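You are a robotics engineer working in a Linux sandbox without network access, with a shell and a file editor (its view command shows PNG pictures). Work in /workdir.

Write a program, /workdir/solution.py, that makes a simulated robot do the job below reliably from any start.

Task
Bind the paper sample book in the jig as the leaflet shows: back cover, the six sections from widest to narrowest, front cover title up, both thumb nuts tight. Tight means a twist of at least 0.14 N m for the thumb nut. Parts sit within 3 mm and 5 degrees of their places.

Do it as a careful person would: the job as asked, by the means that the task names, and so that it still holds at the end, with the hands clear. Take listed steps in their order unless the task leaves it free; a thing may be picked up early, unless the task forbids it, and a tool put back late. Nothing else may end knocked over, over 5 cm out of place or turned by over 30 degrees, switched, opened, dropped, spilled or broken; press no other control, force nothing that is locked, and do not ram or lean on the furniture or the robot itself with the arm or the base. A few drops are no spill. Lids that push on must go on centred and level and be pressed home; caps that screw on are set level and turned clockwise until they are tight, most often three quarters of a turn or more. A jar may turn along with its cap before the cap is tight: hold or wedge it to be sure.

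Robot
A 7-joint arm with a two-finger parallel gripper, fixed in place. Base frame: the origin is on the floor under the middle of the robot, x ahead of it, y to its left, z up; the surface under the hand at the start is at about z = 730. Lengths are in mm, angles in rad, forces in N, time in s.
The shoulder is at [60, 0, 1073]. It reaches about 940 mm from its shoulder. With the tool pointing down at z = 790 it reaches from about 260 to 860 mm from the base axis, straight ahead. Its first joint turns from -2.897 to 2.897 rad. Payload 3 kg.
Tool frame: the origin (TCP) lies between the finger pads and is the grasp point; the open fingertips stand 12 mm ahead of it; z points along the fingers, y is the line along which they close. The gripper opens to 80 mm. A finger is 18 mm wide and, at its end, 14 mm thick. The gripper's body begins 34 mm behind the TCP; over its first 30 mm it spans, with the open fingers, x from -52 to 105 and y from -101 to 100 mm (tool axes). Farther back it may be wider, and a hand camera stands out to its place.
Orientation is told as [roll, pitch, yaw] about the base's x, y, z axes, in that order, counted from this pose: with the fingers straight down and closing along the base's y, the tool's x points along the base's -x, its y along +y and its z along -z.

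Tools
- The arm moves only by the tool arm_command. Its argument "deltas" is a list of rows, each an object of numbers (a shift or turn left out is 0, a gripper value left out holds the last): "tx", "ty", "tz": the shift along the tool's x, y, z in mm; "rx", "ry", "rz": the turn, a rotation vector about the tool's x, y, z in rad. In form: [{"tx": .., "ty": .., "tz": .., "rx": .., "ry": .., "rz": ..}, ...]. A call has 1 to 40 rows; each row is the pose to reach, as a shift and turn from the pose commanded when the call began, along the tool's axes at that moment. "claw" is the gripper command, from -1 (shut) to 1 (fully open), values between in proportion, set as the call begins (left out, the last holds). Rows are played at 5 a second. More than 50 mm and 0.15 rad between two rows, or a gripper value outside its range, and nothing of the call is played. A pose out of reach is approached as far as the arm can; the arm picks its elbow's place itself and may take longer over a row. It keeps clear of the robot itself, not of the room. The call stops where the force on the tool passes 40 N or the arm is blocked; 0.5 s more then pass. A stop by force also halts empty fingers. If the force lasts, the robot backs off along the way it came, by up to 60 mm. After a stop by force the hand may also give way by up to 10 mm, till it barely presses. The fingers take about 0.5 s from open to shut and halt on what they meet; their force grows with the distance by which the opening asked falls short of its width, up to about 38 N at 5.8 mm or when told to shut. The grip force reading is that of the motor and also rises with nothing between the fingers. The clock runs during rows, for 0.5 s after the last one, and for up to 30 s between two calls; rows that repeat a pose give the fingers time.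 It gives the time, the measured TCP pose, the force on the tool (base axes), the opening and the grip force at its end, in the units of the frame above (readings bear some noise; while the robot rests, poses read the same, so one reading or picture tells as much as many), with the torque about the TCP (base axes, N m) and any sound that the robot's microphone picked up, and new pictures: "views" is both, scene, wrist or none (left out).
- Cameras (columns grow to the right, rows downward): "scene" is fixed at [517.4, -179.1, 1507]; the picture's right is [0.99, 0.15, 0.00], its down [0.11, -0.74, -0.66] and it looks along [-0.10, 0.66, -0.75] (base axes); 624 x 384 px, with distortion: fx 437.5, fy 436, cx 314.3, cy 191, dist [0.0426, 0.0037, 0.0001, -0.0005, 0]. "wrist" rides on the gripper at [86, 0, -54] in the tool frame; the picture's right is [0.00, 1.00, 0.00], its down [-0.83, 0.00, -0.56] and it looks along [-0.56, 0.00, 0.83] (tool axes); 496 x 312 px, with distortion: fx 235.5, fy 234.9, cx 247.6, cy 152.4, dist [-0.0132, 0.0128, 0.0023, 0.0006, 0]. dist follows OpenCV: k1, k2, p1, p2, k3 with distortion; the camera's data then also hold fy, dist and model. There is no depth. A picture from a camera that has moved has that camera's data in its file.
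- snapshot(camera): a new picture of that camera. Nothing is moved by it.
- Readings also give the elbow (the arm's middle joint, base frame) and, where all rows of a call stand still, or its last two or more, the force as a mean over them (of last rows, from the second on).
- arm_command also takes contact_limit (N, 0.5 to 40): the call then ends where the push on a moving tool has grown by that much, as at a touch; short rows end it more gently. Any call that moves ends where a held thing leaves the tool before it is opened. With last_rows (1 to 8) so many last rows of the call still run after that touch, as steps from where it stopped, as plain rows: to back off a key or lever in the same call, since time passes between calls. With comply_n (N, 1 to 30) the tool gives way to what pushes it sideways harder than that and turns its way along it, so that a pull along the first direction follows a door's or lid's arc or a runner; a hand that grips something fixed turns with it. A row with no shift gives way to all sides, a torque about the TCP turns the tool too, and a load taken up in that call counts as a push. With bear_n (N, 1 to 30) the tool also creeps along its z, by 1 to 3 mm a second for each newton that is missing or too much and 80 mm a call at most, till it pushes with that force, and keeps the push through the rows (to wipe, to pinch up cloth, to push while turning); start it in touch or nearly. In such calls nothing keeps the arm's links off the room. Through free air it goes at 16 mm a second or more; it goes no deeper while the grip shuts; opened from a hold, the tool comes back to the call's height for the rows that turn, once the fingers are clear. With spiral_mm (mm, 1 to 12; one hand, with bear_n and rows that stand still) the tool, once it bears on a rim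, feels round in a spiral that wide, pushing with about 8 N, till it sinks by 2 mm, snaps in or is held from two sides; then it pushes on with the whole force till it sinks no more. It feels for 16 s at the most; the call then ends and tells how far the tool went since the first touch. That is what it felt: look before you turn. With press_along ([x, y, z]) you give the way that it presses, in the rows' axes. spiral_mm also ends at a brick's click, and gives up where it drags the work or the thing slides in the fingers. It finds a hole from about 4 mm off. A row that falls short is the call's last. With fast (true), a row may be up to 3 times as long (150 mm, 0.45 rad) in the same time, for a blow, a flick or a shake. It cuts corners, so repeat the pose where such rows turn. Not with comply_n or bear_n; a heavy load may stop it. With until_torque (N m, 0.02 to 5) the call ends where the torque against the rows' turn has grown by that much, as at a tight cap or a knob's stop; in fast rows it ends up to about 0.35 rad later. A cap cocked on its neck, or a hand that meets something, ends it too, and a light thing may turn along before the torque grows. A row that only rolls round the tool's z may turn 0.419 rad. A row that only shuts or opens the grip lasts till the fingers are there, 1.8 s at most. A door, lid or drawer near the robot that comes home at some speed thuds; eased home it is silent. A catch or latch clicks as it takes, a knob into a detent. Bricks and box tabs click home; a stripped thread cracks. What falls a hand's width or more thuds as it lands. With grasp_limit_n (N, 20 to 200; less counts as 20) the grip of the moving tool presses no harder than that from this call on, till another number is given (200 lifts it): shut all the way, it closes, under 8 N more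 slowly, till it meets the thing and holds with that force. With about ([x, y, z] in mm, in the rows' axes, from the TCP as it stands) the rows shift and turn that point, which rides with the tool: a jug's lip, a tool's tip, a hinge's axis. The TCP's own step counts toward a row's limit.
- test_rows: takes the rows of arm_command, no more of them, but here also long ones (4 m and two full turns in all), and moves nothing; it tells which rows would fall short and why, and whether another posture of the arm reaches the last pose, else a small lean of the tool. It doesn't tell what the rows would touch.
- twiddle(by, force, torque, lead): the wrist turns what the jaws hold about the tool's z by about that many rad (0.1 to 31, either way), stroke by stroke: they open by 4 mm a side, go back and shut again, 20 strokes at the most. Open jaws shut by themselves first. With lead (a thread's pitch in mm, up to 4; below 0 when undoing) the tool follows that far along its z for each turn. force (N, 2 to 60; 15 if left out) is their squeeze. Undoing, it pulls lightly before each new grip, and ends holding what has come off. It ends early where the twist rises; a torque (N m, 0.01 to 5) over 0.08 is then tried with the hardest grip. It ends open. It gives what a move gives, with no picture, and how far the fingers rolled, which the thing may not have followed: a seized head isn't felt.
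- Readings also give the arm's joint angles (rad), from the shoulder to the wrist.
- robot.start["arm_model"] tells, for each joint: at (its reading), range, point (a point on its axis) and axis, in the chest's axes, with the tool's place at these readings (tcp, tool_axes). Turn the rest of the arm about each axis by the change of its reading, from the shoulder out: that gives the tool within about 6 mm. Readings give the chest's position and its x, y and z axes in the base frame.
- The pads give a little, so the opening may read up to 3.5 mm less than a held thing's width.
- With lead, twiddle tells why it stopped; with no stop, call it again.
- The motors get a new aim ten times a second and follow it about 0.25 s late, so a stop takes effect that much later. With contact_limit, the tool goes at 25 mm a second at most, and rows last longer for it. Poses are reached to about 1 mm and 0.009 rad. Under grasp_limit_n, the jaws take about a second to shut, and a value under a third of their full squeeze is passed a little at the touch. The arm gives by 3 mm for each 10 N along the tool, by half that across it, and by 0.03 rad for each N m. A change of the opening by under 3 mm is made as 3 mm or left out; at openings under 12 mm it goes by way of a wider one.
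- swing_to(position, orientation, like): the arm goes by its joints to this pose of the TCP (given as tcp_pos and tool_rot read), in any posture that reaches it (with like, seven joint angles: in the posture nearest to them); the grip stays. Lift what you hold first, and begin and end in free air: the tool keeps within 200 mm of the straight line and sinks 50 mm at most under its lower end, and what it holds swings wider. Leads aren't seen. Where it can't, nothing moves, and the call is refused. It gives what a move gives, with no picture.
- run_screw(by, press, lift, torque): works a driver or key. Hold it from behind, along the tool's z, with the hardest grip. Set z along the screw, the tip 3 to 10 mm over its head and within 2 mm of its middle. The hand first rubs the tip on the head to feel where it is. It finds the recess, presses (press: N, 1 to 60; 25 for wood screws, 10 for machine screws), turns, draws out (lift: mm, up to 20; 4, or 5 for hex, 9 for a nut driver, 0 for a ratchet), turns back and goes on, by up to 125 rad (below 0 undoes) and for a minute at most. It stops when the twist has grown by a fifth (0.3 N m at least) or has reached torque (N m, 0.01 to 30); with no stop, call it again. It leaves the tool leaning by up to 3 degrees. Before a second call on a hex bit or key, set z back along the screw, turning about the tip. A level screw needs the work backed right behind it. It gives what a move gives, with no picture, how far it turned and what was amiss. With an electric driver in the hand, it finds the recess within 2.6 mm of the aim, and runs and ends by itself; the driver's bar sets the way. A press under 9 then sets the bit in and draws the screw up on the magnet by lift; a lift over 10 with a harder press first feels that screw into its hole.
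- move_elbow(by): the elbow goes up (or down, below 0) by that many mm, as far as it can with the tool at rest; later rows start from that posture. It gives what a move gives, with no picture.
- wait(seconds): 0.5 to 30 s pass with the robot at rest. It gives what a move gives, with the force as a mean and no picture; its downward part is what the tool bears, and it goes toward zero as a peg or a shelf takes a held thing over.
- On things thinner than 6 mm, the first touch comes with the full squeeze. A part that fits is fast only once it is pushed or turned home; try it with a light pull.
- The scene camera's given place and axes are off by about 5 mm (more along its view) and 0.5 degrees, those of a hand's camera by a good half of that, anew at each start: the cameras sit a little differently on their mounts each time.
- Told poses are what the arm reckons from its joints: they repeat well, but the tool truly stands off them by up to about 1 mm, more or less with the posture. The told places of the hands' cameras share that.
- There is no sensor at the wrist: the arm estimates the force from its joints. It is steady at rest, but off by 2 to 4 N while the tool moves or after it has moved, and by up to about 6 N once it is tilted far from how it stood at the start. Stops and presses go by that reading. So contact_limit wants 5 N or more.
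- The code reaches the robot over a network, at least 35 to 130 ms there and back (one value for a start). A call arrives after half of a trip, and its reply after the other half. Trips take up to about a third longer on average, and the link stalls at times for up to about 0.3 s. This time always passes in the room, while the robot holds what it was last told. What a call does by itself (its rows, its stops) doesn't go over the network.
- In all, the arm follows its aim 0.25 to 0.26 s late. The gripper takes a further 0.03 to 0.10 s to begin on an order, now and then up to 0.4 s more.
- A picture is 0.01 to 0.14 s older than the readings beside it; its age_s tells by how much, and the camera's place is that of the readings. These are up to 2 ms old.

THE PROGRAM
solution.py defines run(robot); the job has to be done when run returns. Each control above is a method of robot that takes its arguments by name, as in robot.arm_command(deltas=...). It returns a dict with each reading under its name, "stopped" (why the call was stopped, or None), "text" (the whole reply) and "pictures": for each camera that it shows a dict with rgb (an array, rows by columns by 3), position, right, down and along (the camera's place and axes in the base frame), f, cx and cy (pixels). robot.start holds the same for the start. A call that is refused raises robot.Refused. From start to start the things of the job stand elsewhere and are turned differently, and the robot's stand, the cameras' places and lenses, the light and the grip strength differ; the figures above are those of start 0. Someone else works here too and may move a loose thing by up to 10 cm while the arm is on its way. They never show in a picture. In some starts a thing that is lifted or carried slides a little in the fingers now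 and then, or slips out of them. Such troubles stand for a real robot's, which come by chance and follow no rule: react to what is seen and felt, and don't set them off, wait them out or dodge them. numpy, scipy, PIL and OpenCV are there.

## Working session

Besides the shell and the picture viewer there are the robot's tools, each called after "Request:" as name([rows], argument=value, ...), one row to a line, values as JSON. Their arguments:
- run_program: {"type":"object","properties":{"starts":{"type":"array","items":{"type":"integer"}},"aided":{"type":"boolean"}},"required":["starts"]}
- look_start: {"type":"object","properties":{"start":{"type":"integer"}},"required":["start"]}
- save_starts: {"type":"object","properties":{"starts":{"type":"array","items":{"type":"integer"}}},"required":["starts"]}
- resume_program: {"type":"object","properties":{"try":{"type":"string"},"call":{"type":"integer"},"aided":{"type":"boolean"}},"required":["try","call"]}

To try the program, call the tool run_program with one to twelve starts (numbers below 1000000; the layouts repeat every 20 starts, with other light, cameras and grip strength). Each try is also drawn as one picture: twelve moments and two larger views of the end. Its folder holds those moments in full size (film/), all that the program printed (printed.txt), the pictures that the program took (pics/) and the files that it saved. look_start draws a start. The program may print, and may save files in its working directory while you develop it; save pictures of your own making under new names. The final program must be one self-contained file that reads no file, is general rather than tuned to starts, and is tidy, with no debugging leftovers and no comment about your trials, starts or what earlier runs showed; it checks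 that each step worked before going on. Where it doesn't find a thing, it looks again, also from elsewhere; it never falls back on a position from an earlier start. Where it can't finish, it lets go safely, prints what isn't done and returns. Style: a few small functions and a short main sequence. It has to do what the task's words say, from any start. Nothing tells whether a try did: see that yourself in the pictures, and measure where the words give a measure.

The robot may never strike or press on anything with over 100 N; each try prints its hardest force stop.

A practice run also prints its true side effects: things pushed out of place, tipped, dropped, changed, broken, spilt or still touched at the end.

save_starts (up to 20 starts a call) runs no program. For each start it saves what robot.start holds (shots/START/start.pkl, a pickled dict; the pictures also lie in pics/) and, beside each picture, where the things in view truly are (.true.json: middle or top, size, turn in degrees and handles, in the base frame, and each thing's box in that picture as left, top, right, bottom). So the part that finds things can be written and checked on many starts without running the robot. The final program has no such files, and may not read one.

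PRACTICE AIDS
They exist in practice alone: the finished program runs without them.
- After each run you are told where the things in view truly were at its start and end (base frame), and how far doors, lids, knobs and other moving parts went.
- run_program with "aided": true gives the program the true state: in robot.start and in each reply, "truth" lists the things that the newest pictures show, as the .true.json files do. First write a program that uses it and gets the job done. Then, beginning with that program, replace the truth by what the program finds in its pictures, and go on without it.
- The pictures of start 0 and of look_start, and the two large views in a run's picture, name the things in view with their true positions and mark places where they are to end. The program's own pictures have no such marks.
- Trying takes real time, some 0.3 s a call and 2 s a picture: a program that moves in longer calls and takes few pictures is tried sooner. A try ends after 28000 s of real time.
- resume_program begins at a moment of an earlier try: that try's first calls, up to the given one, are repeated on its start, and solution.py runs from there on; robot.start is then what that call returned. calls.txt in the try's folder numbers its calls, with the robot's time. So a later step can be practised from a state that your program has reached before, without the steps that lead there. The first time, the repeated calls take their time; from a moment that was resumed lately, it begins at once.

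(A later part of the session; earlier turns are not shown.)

```bash
cd /workdir; ls -R runs/003_start0 | head -80; head -c 5000 runs/003_start0/printed.txt; head -20 runs/003_start0/calls.txt | cut -c1-300
```

```text
runs/003_start0:
calls.txt
film
film.png
log.pkl
pics
printed.txt
solution.py

runs/003_start0/film:
00_0s.png
01_6s.png
02_11s.png
03_11s.png
04_16s.png
05_22s.png
06_27s.png
07_33s.png
08_38s.png
09_38s.png
10_43s.png
11_45s.png

runs/003_start0/pics:
000_scene.json
000_scene.png
000_wrist.json
000_wrist.png
004_wrist.json
004_wrist.png
006_wrist.json
006_wrist.png
011_wrist.json
011_wrist.png
016_wrist.json
016_wrist.png
021_wrist.json
021_wrist.png
026_wrist.json
026_wrist.png
030_wrist.json
030_wrist.png
035_wrist.json
035_wrist.png
040_wrist.json
040_wrist.png
045_wrist.json
045_wrist.png
049_wrist.json
049_wrist.png
054_wrist.json
054_wrist.png
/workdir/runs/003_start0
{'binding jig': {'name': 'binding jig', 'centre': [402.0, 504.0, 739.0], 'size': [170.0, 94.0, 19.0], 'yaw': 128.0, 'tilt': 0, 'foot_top_z': [730.0, 749.0]}, 'back cover': {'name': 'back cover', 'centre': [134.0, 593.0, 775.0], 'size': [134.0, 58.0, 53.0], 'yaw': -45.0, 'tilt': 0, 'foot_top_z': [749.0, 802.0]}, 'blue paper section': {'name': 'blue paper section', 'centre': [597.0, 322.0, 752.0], 'size': [130.0, 56.0, 6.0], 'yaw': -39.0, 'tilt': 0, 'foot_top_z': [749.0, 755.0]}, 'green paper section': {'name': 'green paper section', 'centre': [300.0, 759.0, 752.0], 'size': [130.0, 52.0, 6.0], 'yaw': -45.0, 'tilt': 0, 'foot_top_z': [749.0, 755.0]}, 'yellow paper section': {'name': 'yellow paper section', 'centre': [194.0, 653.0, 752.0], 'size': [130.0, 48.0, 6.0], 'yaw': -45.0, 'tilt': 0, 'foot_top_z': [749.0, 755.0]}, 'orange paper section': {'name': 'orange paper section', 'centre':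 [505.0, 209.0, 752.0], 'size': [130.0, 44.0, 6.0], 'yaw': -39.0, 'tilt': 0, 'foot_top_z': [749.0, 755.0]}, 'pink paper section': {'name': 'pink paper section', 'centre': [648.0, 384.0, 752.0], 'size': [130.0, 40.0, 6.0], 'yaw': -39.0, 'tilt': 0, 'foot_top_z': [749.0, 755.0]}, 'red paper section': {'name': 'red paper section', 'centre': [246.0, 706.0, 752.0], 'size': [130.0, 36.0, 6.0], 'yaw': -45.0, 'tilt': 0, 'foot_top_z': [749.0, 755.0]}, 'front cover': {'name': 'front cover', 'centre': [549.0, 263.0, 751.0], 'size': [134.0, 32.0, 4.0], 'yaw': -39.0, 'tilt': 0, 'foot_top_z': [749.0, 753.0]}, 'thumb nut': {'name': 'thumb nut', 'centre': [489.0, 341.0, 745.0], 'size': [20.0, 19.0, 13.0], 'yaw': -39.0, 'tilt': 0, 'foot_top_z': [739.0, 752.0]}, 'left paper board': {'name': 'left paper board', 'centre': [230.0, 661.0, 739.0], 'size': [190.0, 300.0, 19.0], 'yaw': -45.0, 'tilt': 0, 'foot_top_z': [730.0, 749.0]}}
binding jig [402. 504. 739.] 900 0.7853981633974483 time: 3.5
tcp_pos: [402.0, 504.2, 899.7]
tool_rot: [-0.002, -0.002, 0.779]
force: [-0.5, -0.9, -0.4]
wrist_torque: [0.08, -0.13, -0.02]
gripper_width: 79.9
grip_force: 0.2
joint angles: [0.986, 0.4, -0.012, 1.993, 0.003, 0.747, 0.194]
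elbow: [171.0, 165.9, 1332.2]
joints allow a turn about the tool's z of: [2.443, -4.363]
chest position: [-0.1, 0.0, 1072.8]
chest axes: [[1.0, 0.0, 0.0], [0.0, 1.0, 0.0], [0.0, 0.0, 1.0]]
{'stopped': None, 'text': 'taken', 'taken': '', 'truth': [{'name': 'binding jig', 'centre': [402.0, 504.0, 739.0], 'size': [170.0, 94.0, 19.0], 'yaw': 128.0, 'tilt': 0, 'foot_top_z': [730.0, 749.0]}, {'name': 'back cover', 'centre': [134.0, 593.0, 775.0], 'size': [134.0, 58.0, 53.0], 'yaw': -45.0, 'tilt': 0, 'foot_top_z': [749.0, 802.0]}, {'name': 'blue paper section', 'centre': [597.0, 322.0, 752.0], 'size': [130.0, 56.0, 6.0], 'yaw': -39.0, 'tilt': 0, 'foot_top_z': [749.0, 755.0]}, {'name': 'green paper section', 'centre': [300.0, 759.0, 752.0], 'size': [130.0, 52.0, 6.0], 'yaw': -45.0, 'tilt': 0, 'foot_top_z': [749.0, 755.0]}, {'name': 'yellow paper section', 'centre': [194.0, 653.0, 752.0], 'size': [130.0, 48.0, 6.0], 'yaw': -45.0, 'tilt': 0, 'foot_top_z': [749.0, 755.0]}, {'name': 'orange paper section', 'centre': [505.0, 209.0, 752.0], 'size': [130.0, 44.0, 6.0], 'yaw': -39.0, 'tilt': 0, 'foot_top_z': [749.0, 755.0]}, {'name': 'pink paper section', 'centre': [648.0, 384.0, 752.0], 'size': [130.0, 40.0, 6.0], 'yaw': -39.0, 'tilt': 0, 'foot_top_z': [749.0, 755.0]}, {'name': 'red paper section', 'centre': [246.0, 706.0, 752.0], 'size': [130.0, 36.0, 6.0], 'yaw': -45.0, 'tilt': 0, 'foot_top_z': [749.0, 755.0]}, {'name': 'front cover', 'centre': [549.0, 263.0, 751.0], 'size': [134.0, 32.0, 4.0], 'yaw': -39.0, 'tilt': 0, 'foot_top_z': [749.0, 753.0]}, {'name': 'thumb nut', 'centre': [270.0, 593.0, 745.0], 'size': [20.0, 19.0, 13.0], 'yaw': -45.0, 'tilt': 0, 'foot_top_z': [739.0, 752.0]}, {'name': 'thumb nut', 'centre': [489.0, 341.0, 745.0], 'size': [20.0, 19.0, 13.0], 'yaw': -39.0, 'tilt':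 0, 'foot_top_z': [739.0, 752.0]}, {'name': 'sample book leaflet', 'centre': [532.0, 739.0, 863.0], 'size': [420.0, 193.0, 265.0], 'yaw': -47.0, 'tilt': 0, 'foot_top_z': [730.0, 995.0]}, {'name': 'left paper board', 'centre': [230.0, 661.0, 739.0], 'size': [190.0, 300.0, 19.0], 'yaw': -45.0, 'tilt': 0, 'foot_top_z': [730.0, 749.0]}, {'name': 'right paper board', 'centre': [560.0, 309.0, 739.0], 'size': [190.0, 300.0, 19.0], 'yaw': -39.0, 'tilt': 0, 'foot_top_z': [730.0, 749.0]}]}
binding jig [402. 504. 739.] 810 2.234021442552742 time: 9.6
tcp_pos: [401.5, 503.9, 809.6]
tool_rot: [-0.002, 0.002, 2.227]
force: [-0.6, -1.3, 1.0]
wrist_torque: [0.21, -0.12, 0.01]
gripper_width: 79.9
grip_force: 0.1
joint angles: [0.794, 0.586, 0.182, 1.983, -0.185, 0.586, -1.127]
elbow: [219.9, 182.9, 1290.9]
joints allow a turn about the tool's z of: [3.84, -2.967]
chest position: [-0.1, 0.0, 1072.8]
chest axes: [[1.0, 0.0, 0.0], [0.0, 1.0, 0.0], [0.0, 0.0, 1.0]]
binding jig [402. 504. 739.] 780 0.6632251157578453 time: 15.0
tcp_pos: [402.6, 503.4, 780.4]
tool_rot: [-1 0.8 s arm_command
2 2.5 s arm_command
3 3.5 s arm_command
4 3.6 s snapshot
5 4.8 s arm_command
6 4.8 s snapshot
7 5.6 s arm_command
8 8.4 s arm_command
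9 9.6 s arm_command
10 9.7 s snapshot
11 10.7 s arm_command
12 13.6 s arm_command
13 15.0 s arm_command
14 15.1 s snapshot
15 16.1 s arm_command
16 19.2 s arm_command
17 20.2 s arm_command
18 20.3 s snapshot
19 21.1 s arm_command
20 21.8 s arm_command
```

View /workdir/runs/003_start0/film.png

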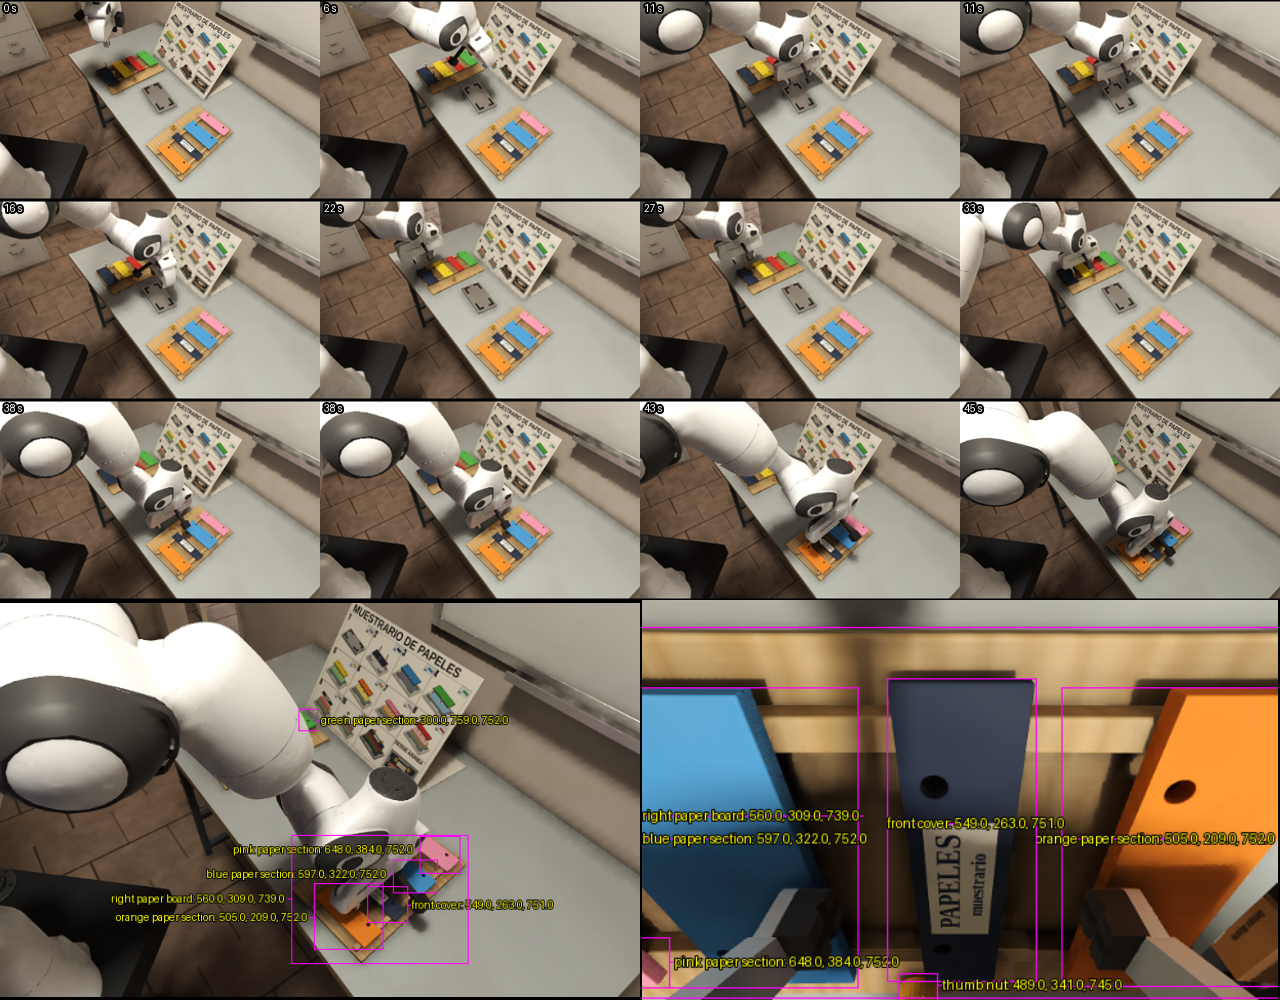

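```bash
cd /workdir; cat > dev/mont.py <<'EOF'
import sys,cv2,numpy as np,os
def mont(files,out,cols=2,sc=2,gamma=1.0):
    ims=[]
    for f in files:
        im=cv2.imread(f)
        if gamma!=1: im=(255*(im/255.)**gamma).astype(np.uint8)
        im=cv2.resize(im,None,fx=sc,fy=sc,interpolation=cv2.INTER_CUBIC)
        cv2.putText(im,os.path.basename(f),(5,18),0,0.6,(255,0,255),2); ims.append(im)
    H=max(i.shape[0] for i in ims);W=max(i.shape[1] for i in ims)
    ims=[cv2.copyMakeBorder(i,0,H-i.shape[0],0,W-i.shape[1],0) for i in ims]
    while len(ims)%cols: ims.append(np.zeros_like(ims[0]))
    cv2.imwrite(out,np.vstack([np.hstack(ims[i:i+cols]) for i in range(0,len(ims),cols)]))
if __name__=='__main__':
    mont(sys.argv[5:],sys.argv[1],int(sys.argv[2]),float(sys.argv[3]),float(sys.argv[4]))
EOF
P=runs/003_start0/pics; python3 dev/mont.py v/a.png 2 2 1 $P/{004,006,010,011,016,021,026}_wrist.png 2>/dev/null || python3 dev/mont.py v/a.png 2 2 1 $P/{004,006,011,016,021,026}_wrist.png;  python3 dev/mont.py v/b.png 2 2 1 $P/{030,035,040,045,049,054}_wrist.png
```

```text
(no output)
```

View /workdir/v/a.png

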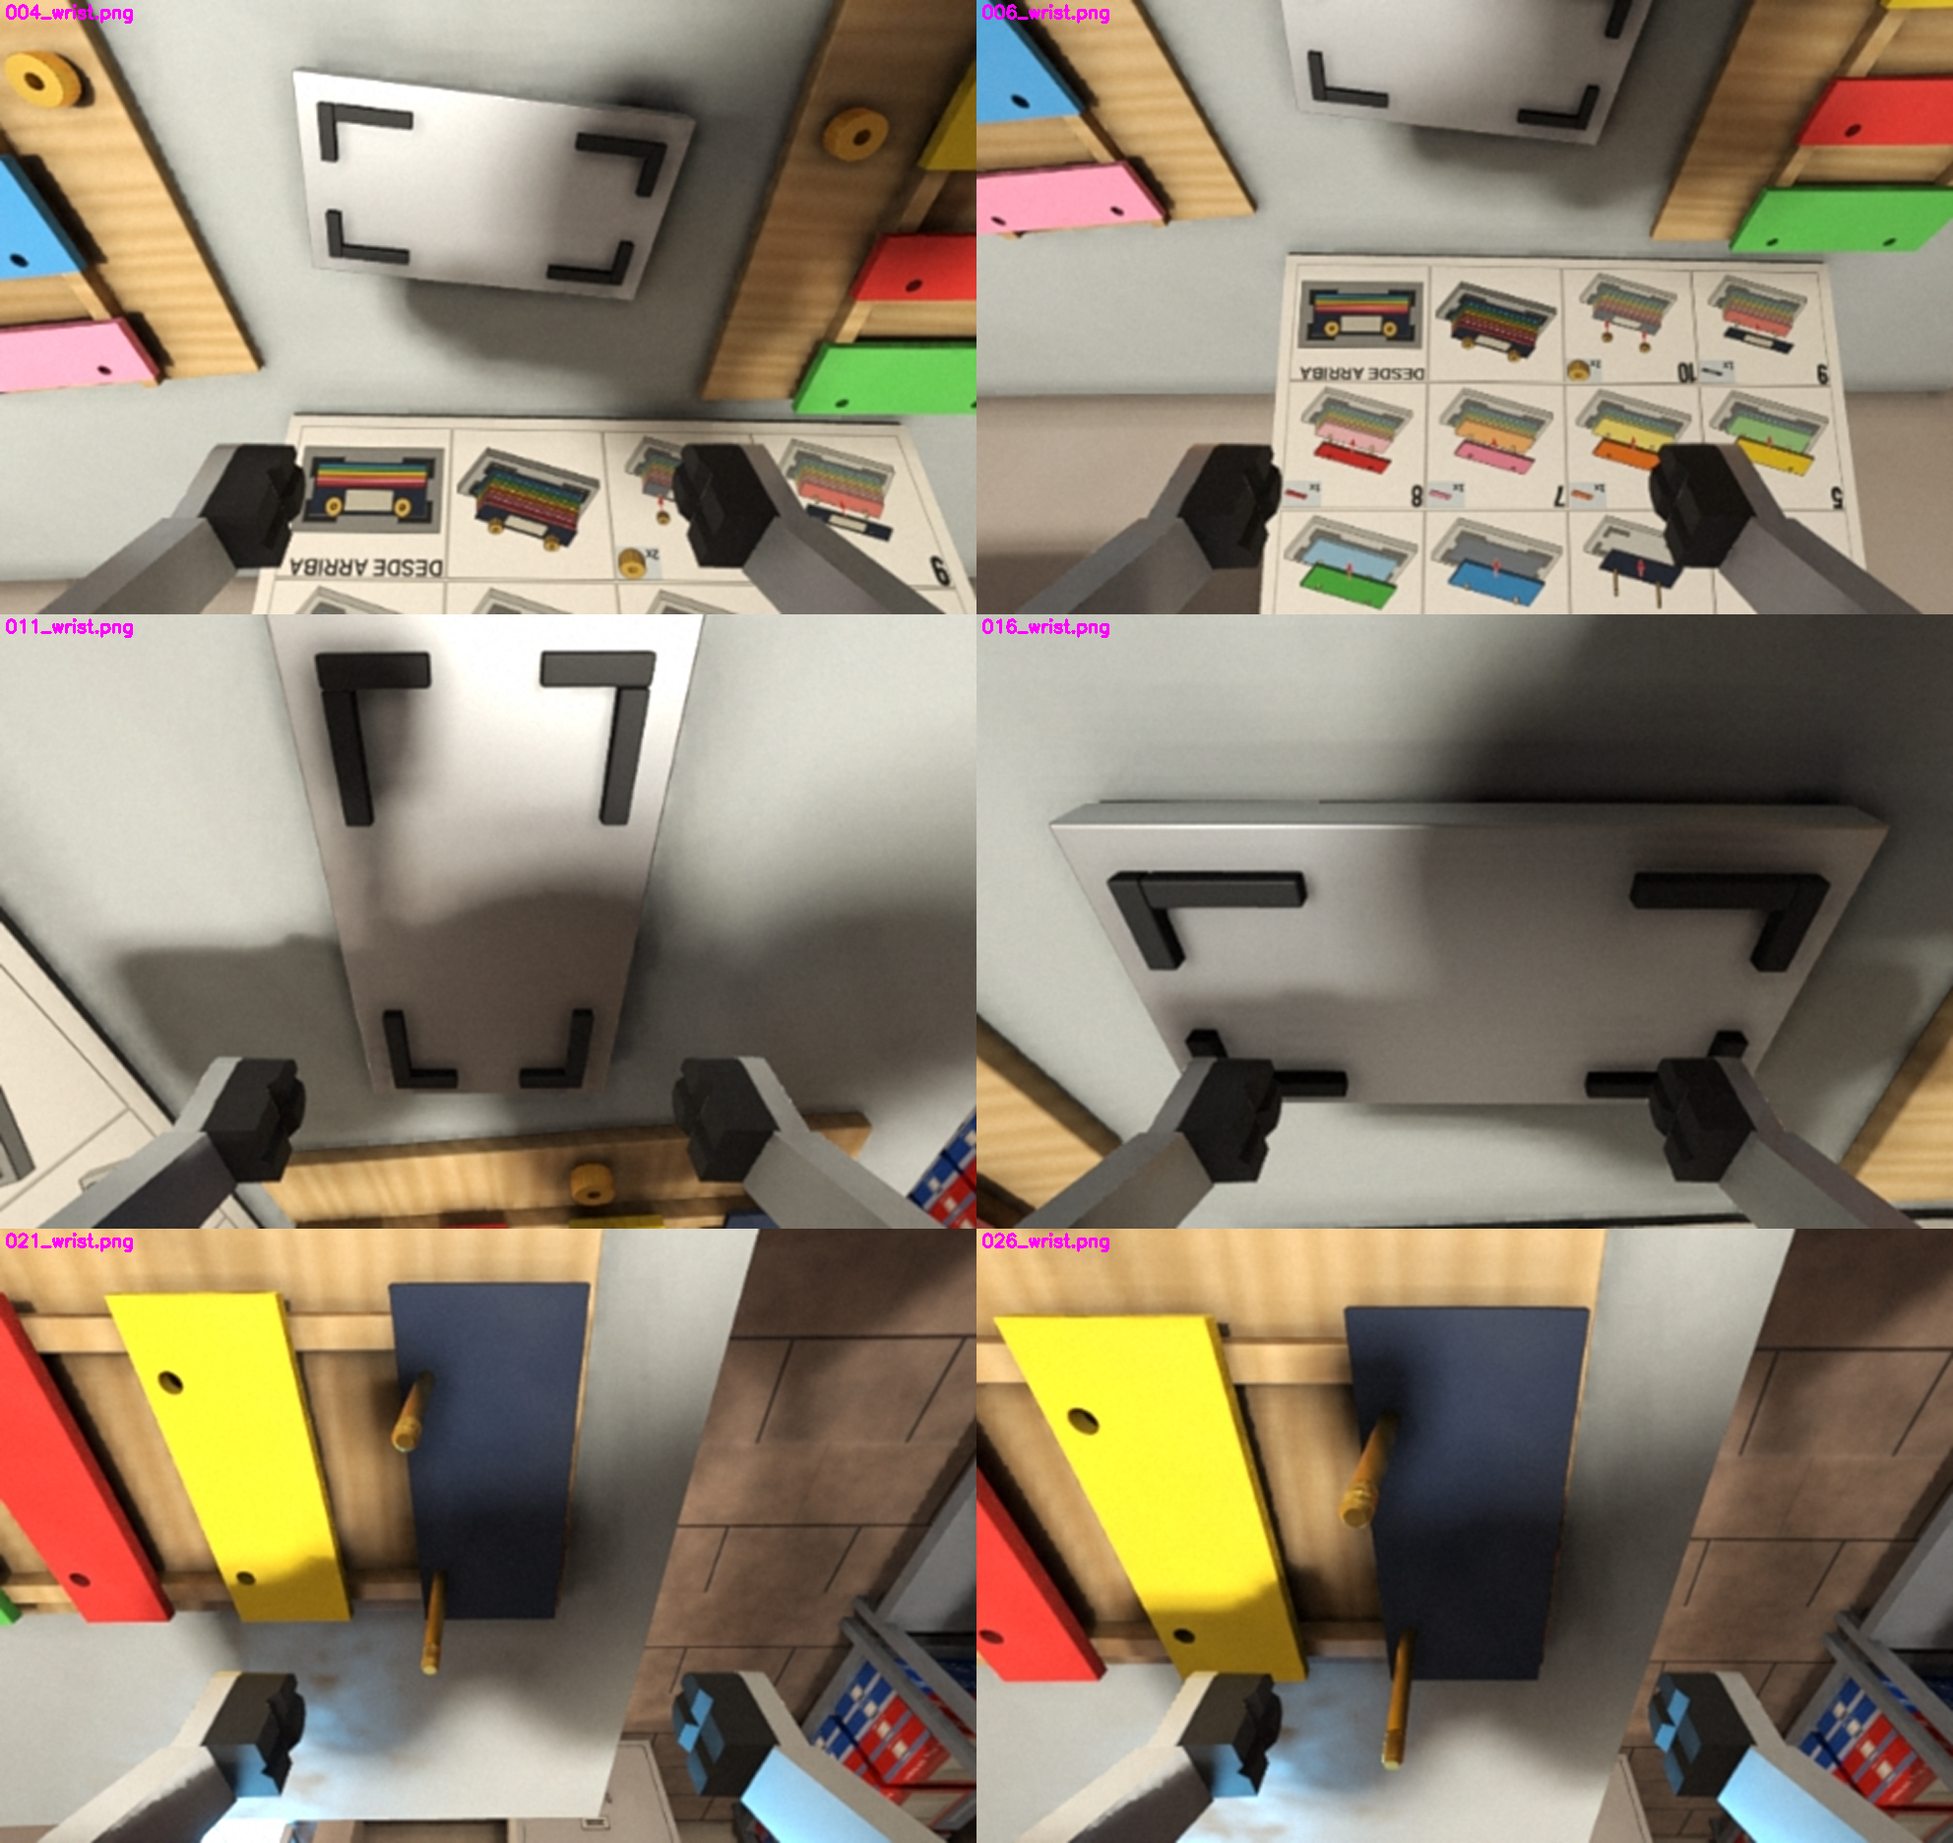

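View /workdir/v/b.png

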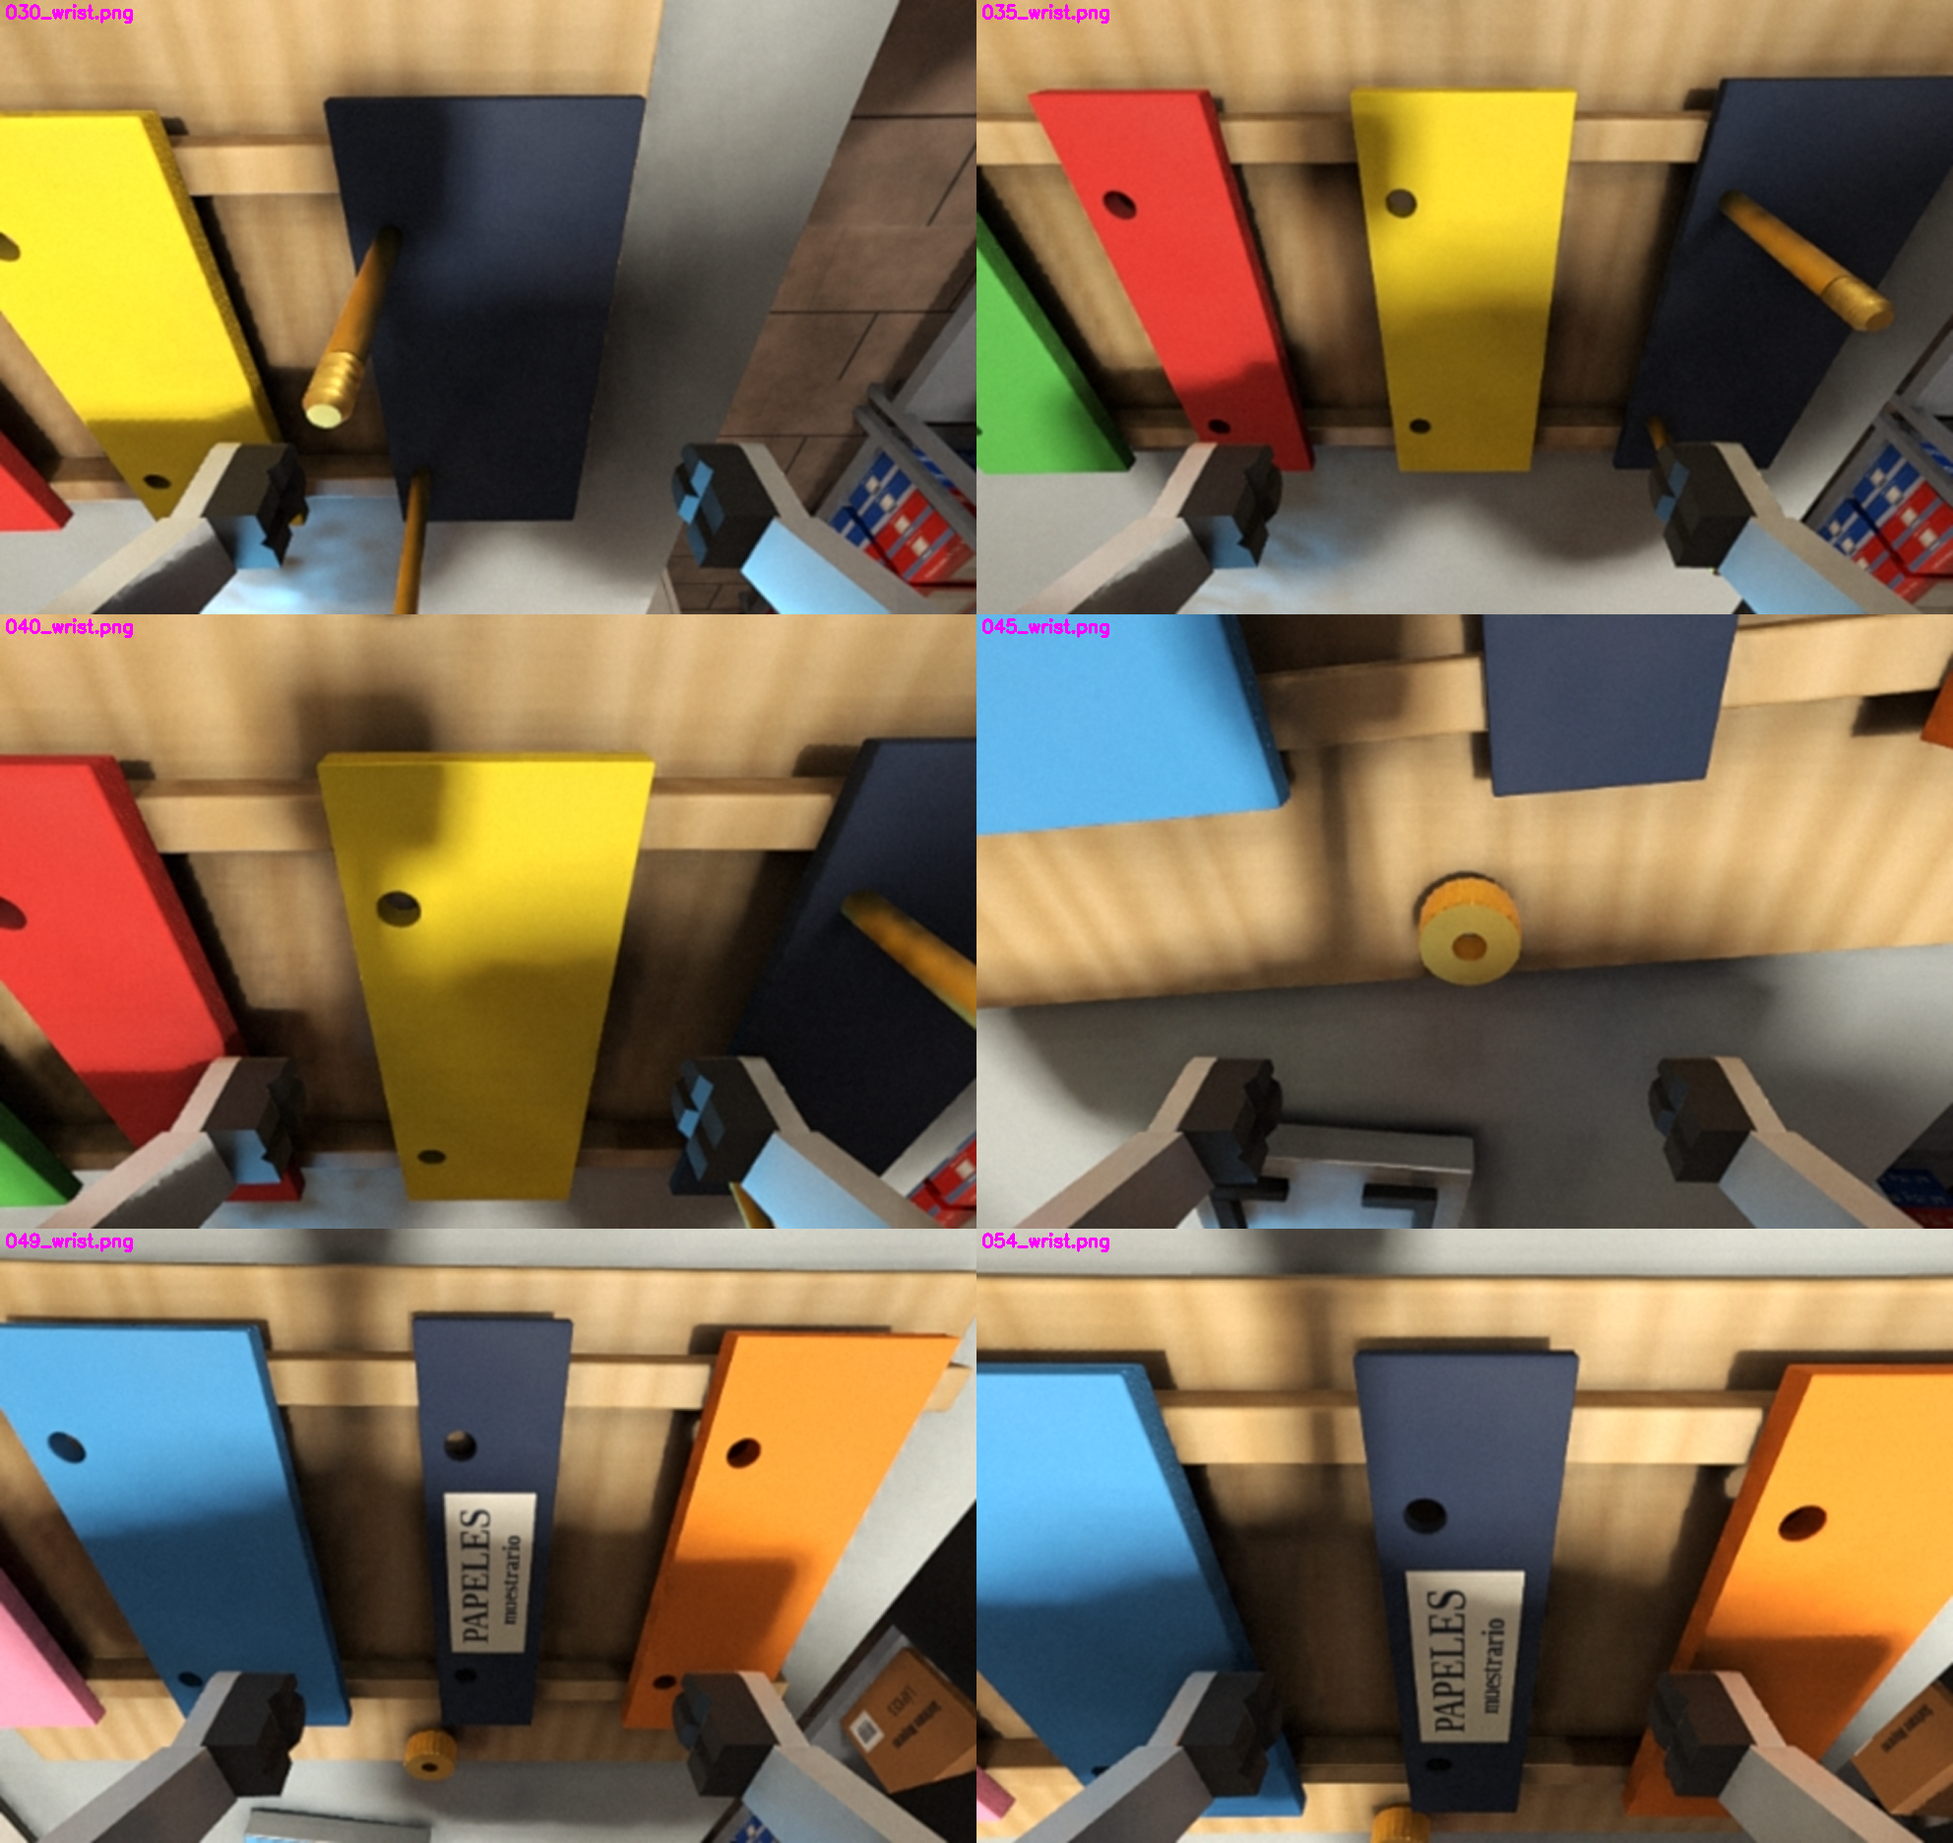

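```bash
cd /workdir; cat >> dev/base.py <<'EOF'

def project(pic,P):
    d=np.asarray(P,float)-pic['position']
    z=d@pic['along']; x=d@pic['right']/z; y=d@pic['down']/z
    k1,k2,p1,p2,k3=pic['dist']; r2=x*x+y*y; g=1+r2*(k1+r2*(k2+r2*k3))
    return np.stack([pic['f']*(x*g+2*p1*x*y+p2*(r2+2*x*x))+pic['cx'],pic['fy']*(y*g+p1*(r2+2*y*y)+2*p2*x*y)+pic['cy']],-1)
def ortho(pic,c,yaw,z,hx,hy,res):
    xs=np.arange(-hx,hx+1e-6,res); ys=np.arange(hy,-hy-1e-6,-res)
    X,Y=np.meshgrid(xs,ys); cs,sn=np.cos(yaw),np.sin(yaw)
    P=np.stack([c[0]+cs*X-sn*Y,c[1]+sn*X+cs*Y,np.full_like(X,z)],-1)
    uv=project(pic,P).astype(np.float32)
    return cv2.remap(pic['rgb'],uv[...,0],uv[...,1],cv2.INTER_CUBIC)
def grid(im,hx,hy,res,step=10):
    im=im[:,:,::-1].copy()
    for x in range(-int(hx//step)*step,int(hx)+1,step):
        u=int(round((x+hx)/res)); cv2.line(im,(u,0),(u,12),(255,0,255),1); cv2.putText(im,str(x),(u-10,24),0,0.35,(255,0,255),1)
        for y in range(-int(hy//step)*step,int(hy)+1,step):
            v=int(round((hy-y)/res)); cv2.circle(im,(u,v),1,(255,0,255),-1)
    for y in range(-int(hy//step)*step,int(hy)+1,step):
        v=int(round((hy-y)/res)); cv2.putText(im,str(y),(2,v+4),0,0.35,(255,0,255),1)
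    return im
EOF
cat > dev/m1.py <<'EOF'
from base import *
L=pickle.load(open('../runs/003_start0/log.pkl','rb'))
P=[l[1]['pictures']['wrist'] for l in L]
o=[]
for i,c,yaw,z in [(2,(402,504),128,749),(3,(402,504),128,749),(0,(402,504),128,749),(7,(194,653),-45,755),(11,(549,263),-39,753),(6,(134,593),-45,753)]:
    o.append(grid(ortho(P[i],c,np.radians(yaw),z,95,55,0.2),95,55,0.2))
cv2.imwrite('../v/a.png',np.vstack([np.hstack(o[i:i+2]) for i in (0,2,4)]))
EOF
cd dev; python3 m1.py; cd ..; python3 - <<'EOF'
import cv2,numpy as np
f='runs/003_start0/film/'
a=[cv2.imread(f+n) for n in ('01_6s.png','04_16s.png','10_43s.png','07_33s.png')]
print(a[0].shape)
import pickle
b=[pickle.load(open(f'shots/{s}/start.pkl','rb'))['pictures']['scene']['rgb'][:,:,::-1] for s in (7,18,13,14,1,0)]
cr=[b[0][0:160,70:270],b[1][0:160,350:550],b[2][20:180,320:520],b[3][130:290,380:580],b[4][0:160,60:260],b[5][0:160,100:300]]
cr=[cv2.resize(c,None,fx=3,fy=3,interpolation=cv2.INTER_CUBIC) for c in cr]
cv2.imwrite('v/b.png',np.vstack([np.hstack(cr[:3]),np.hstack(cr[3:])]))
EOF
```

```text
(400, 640, 3)
```

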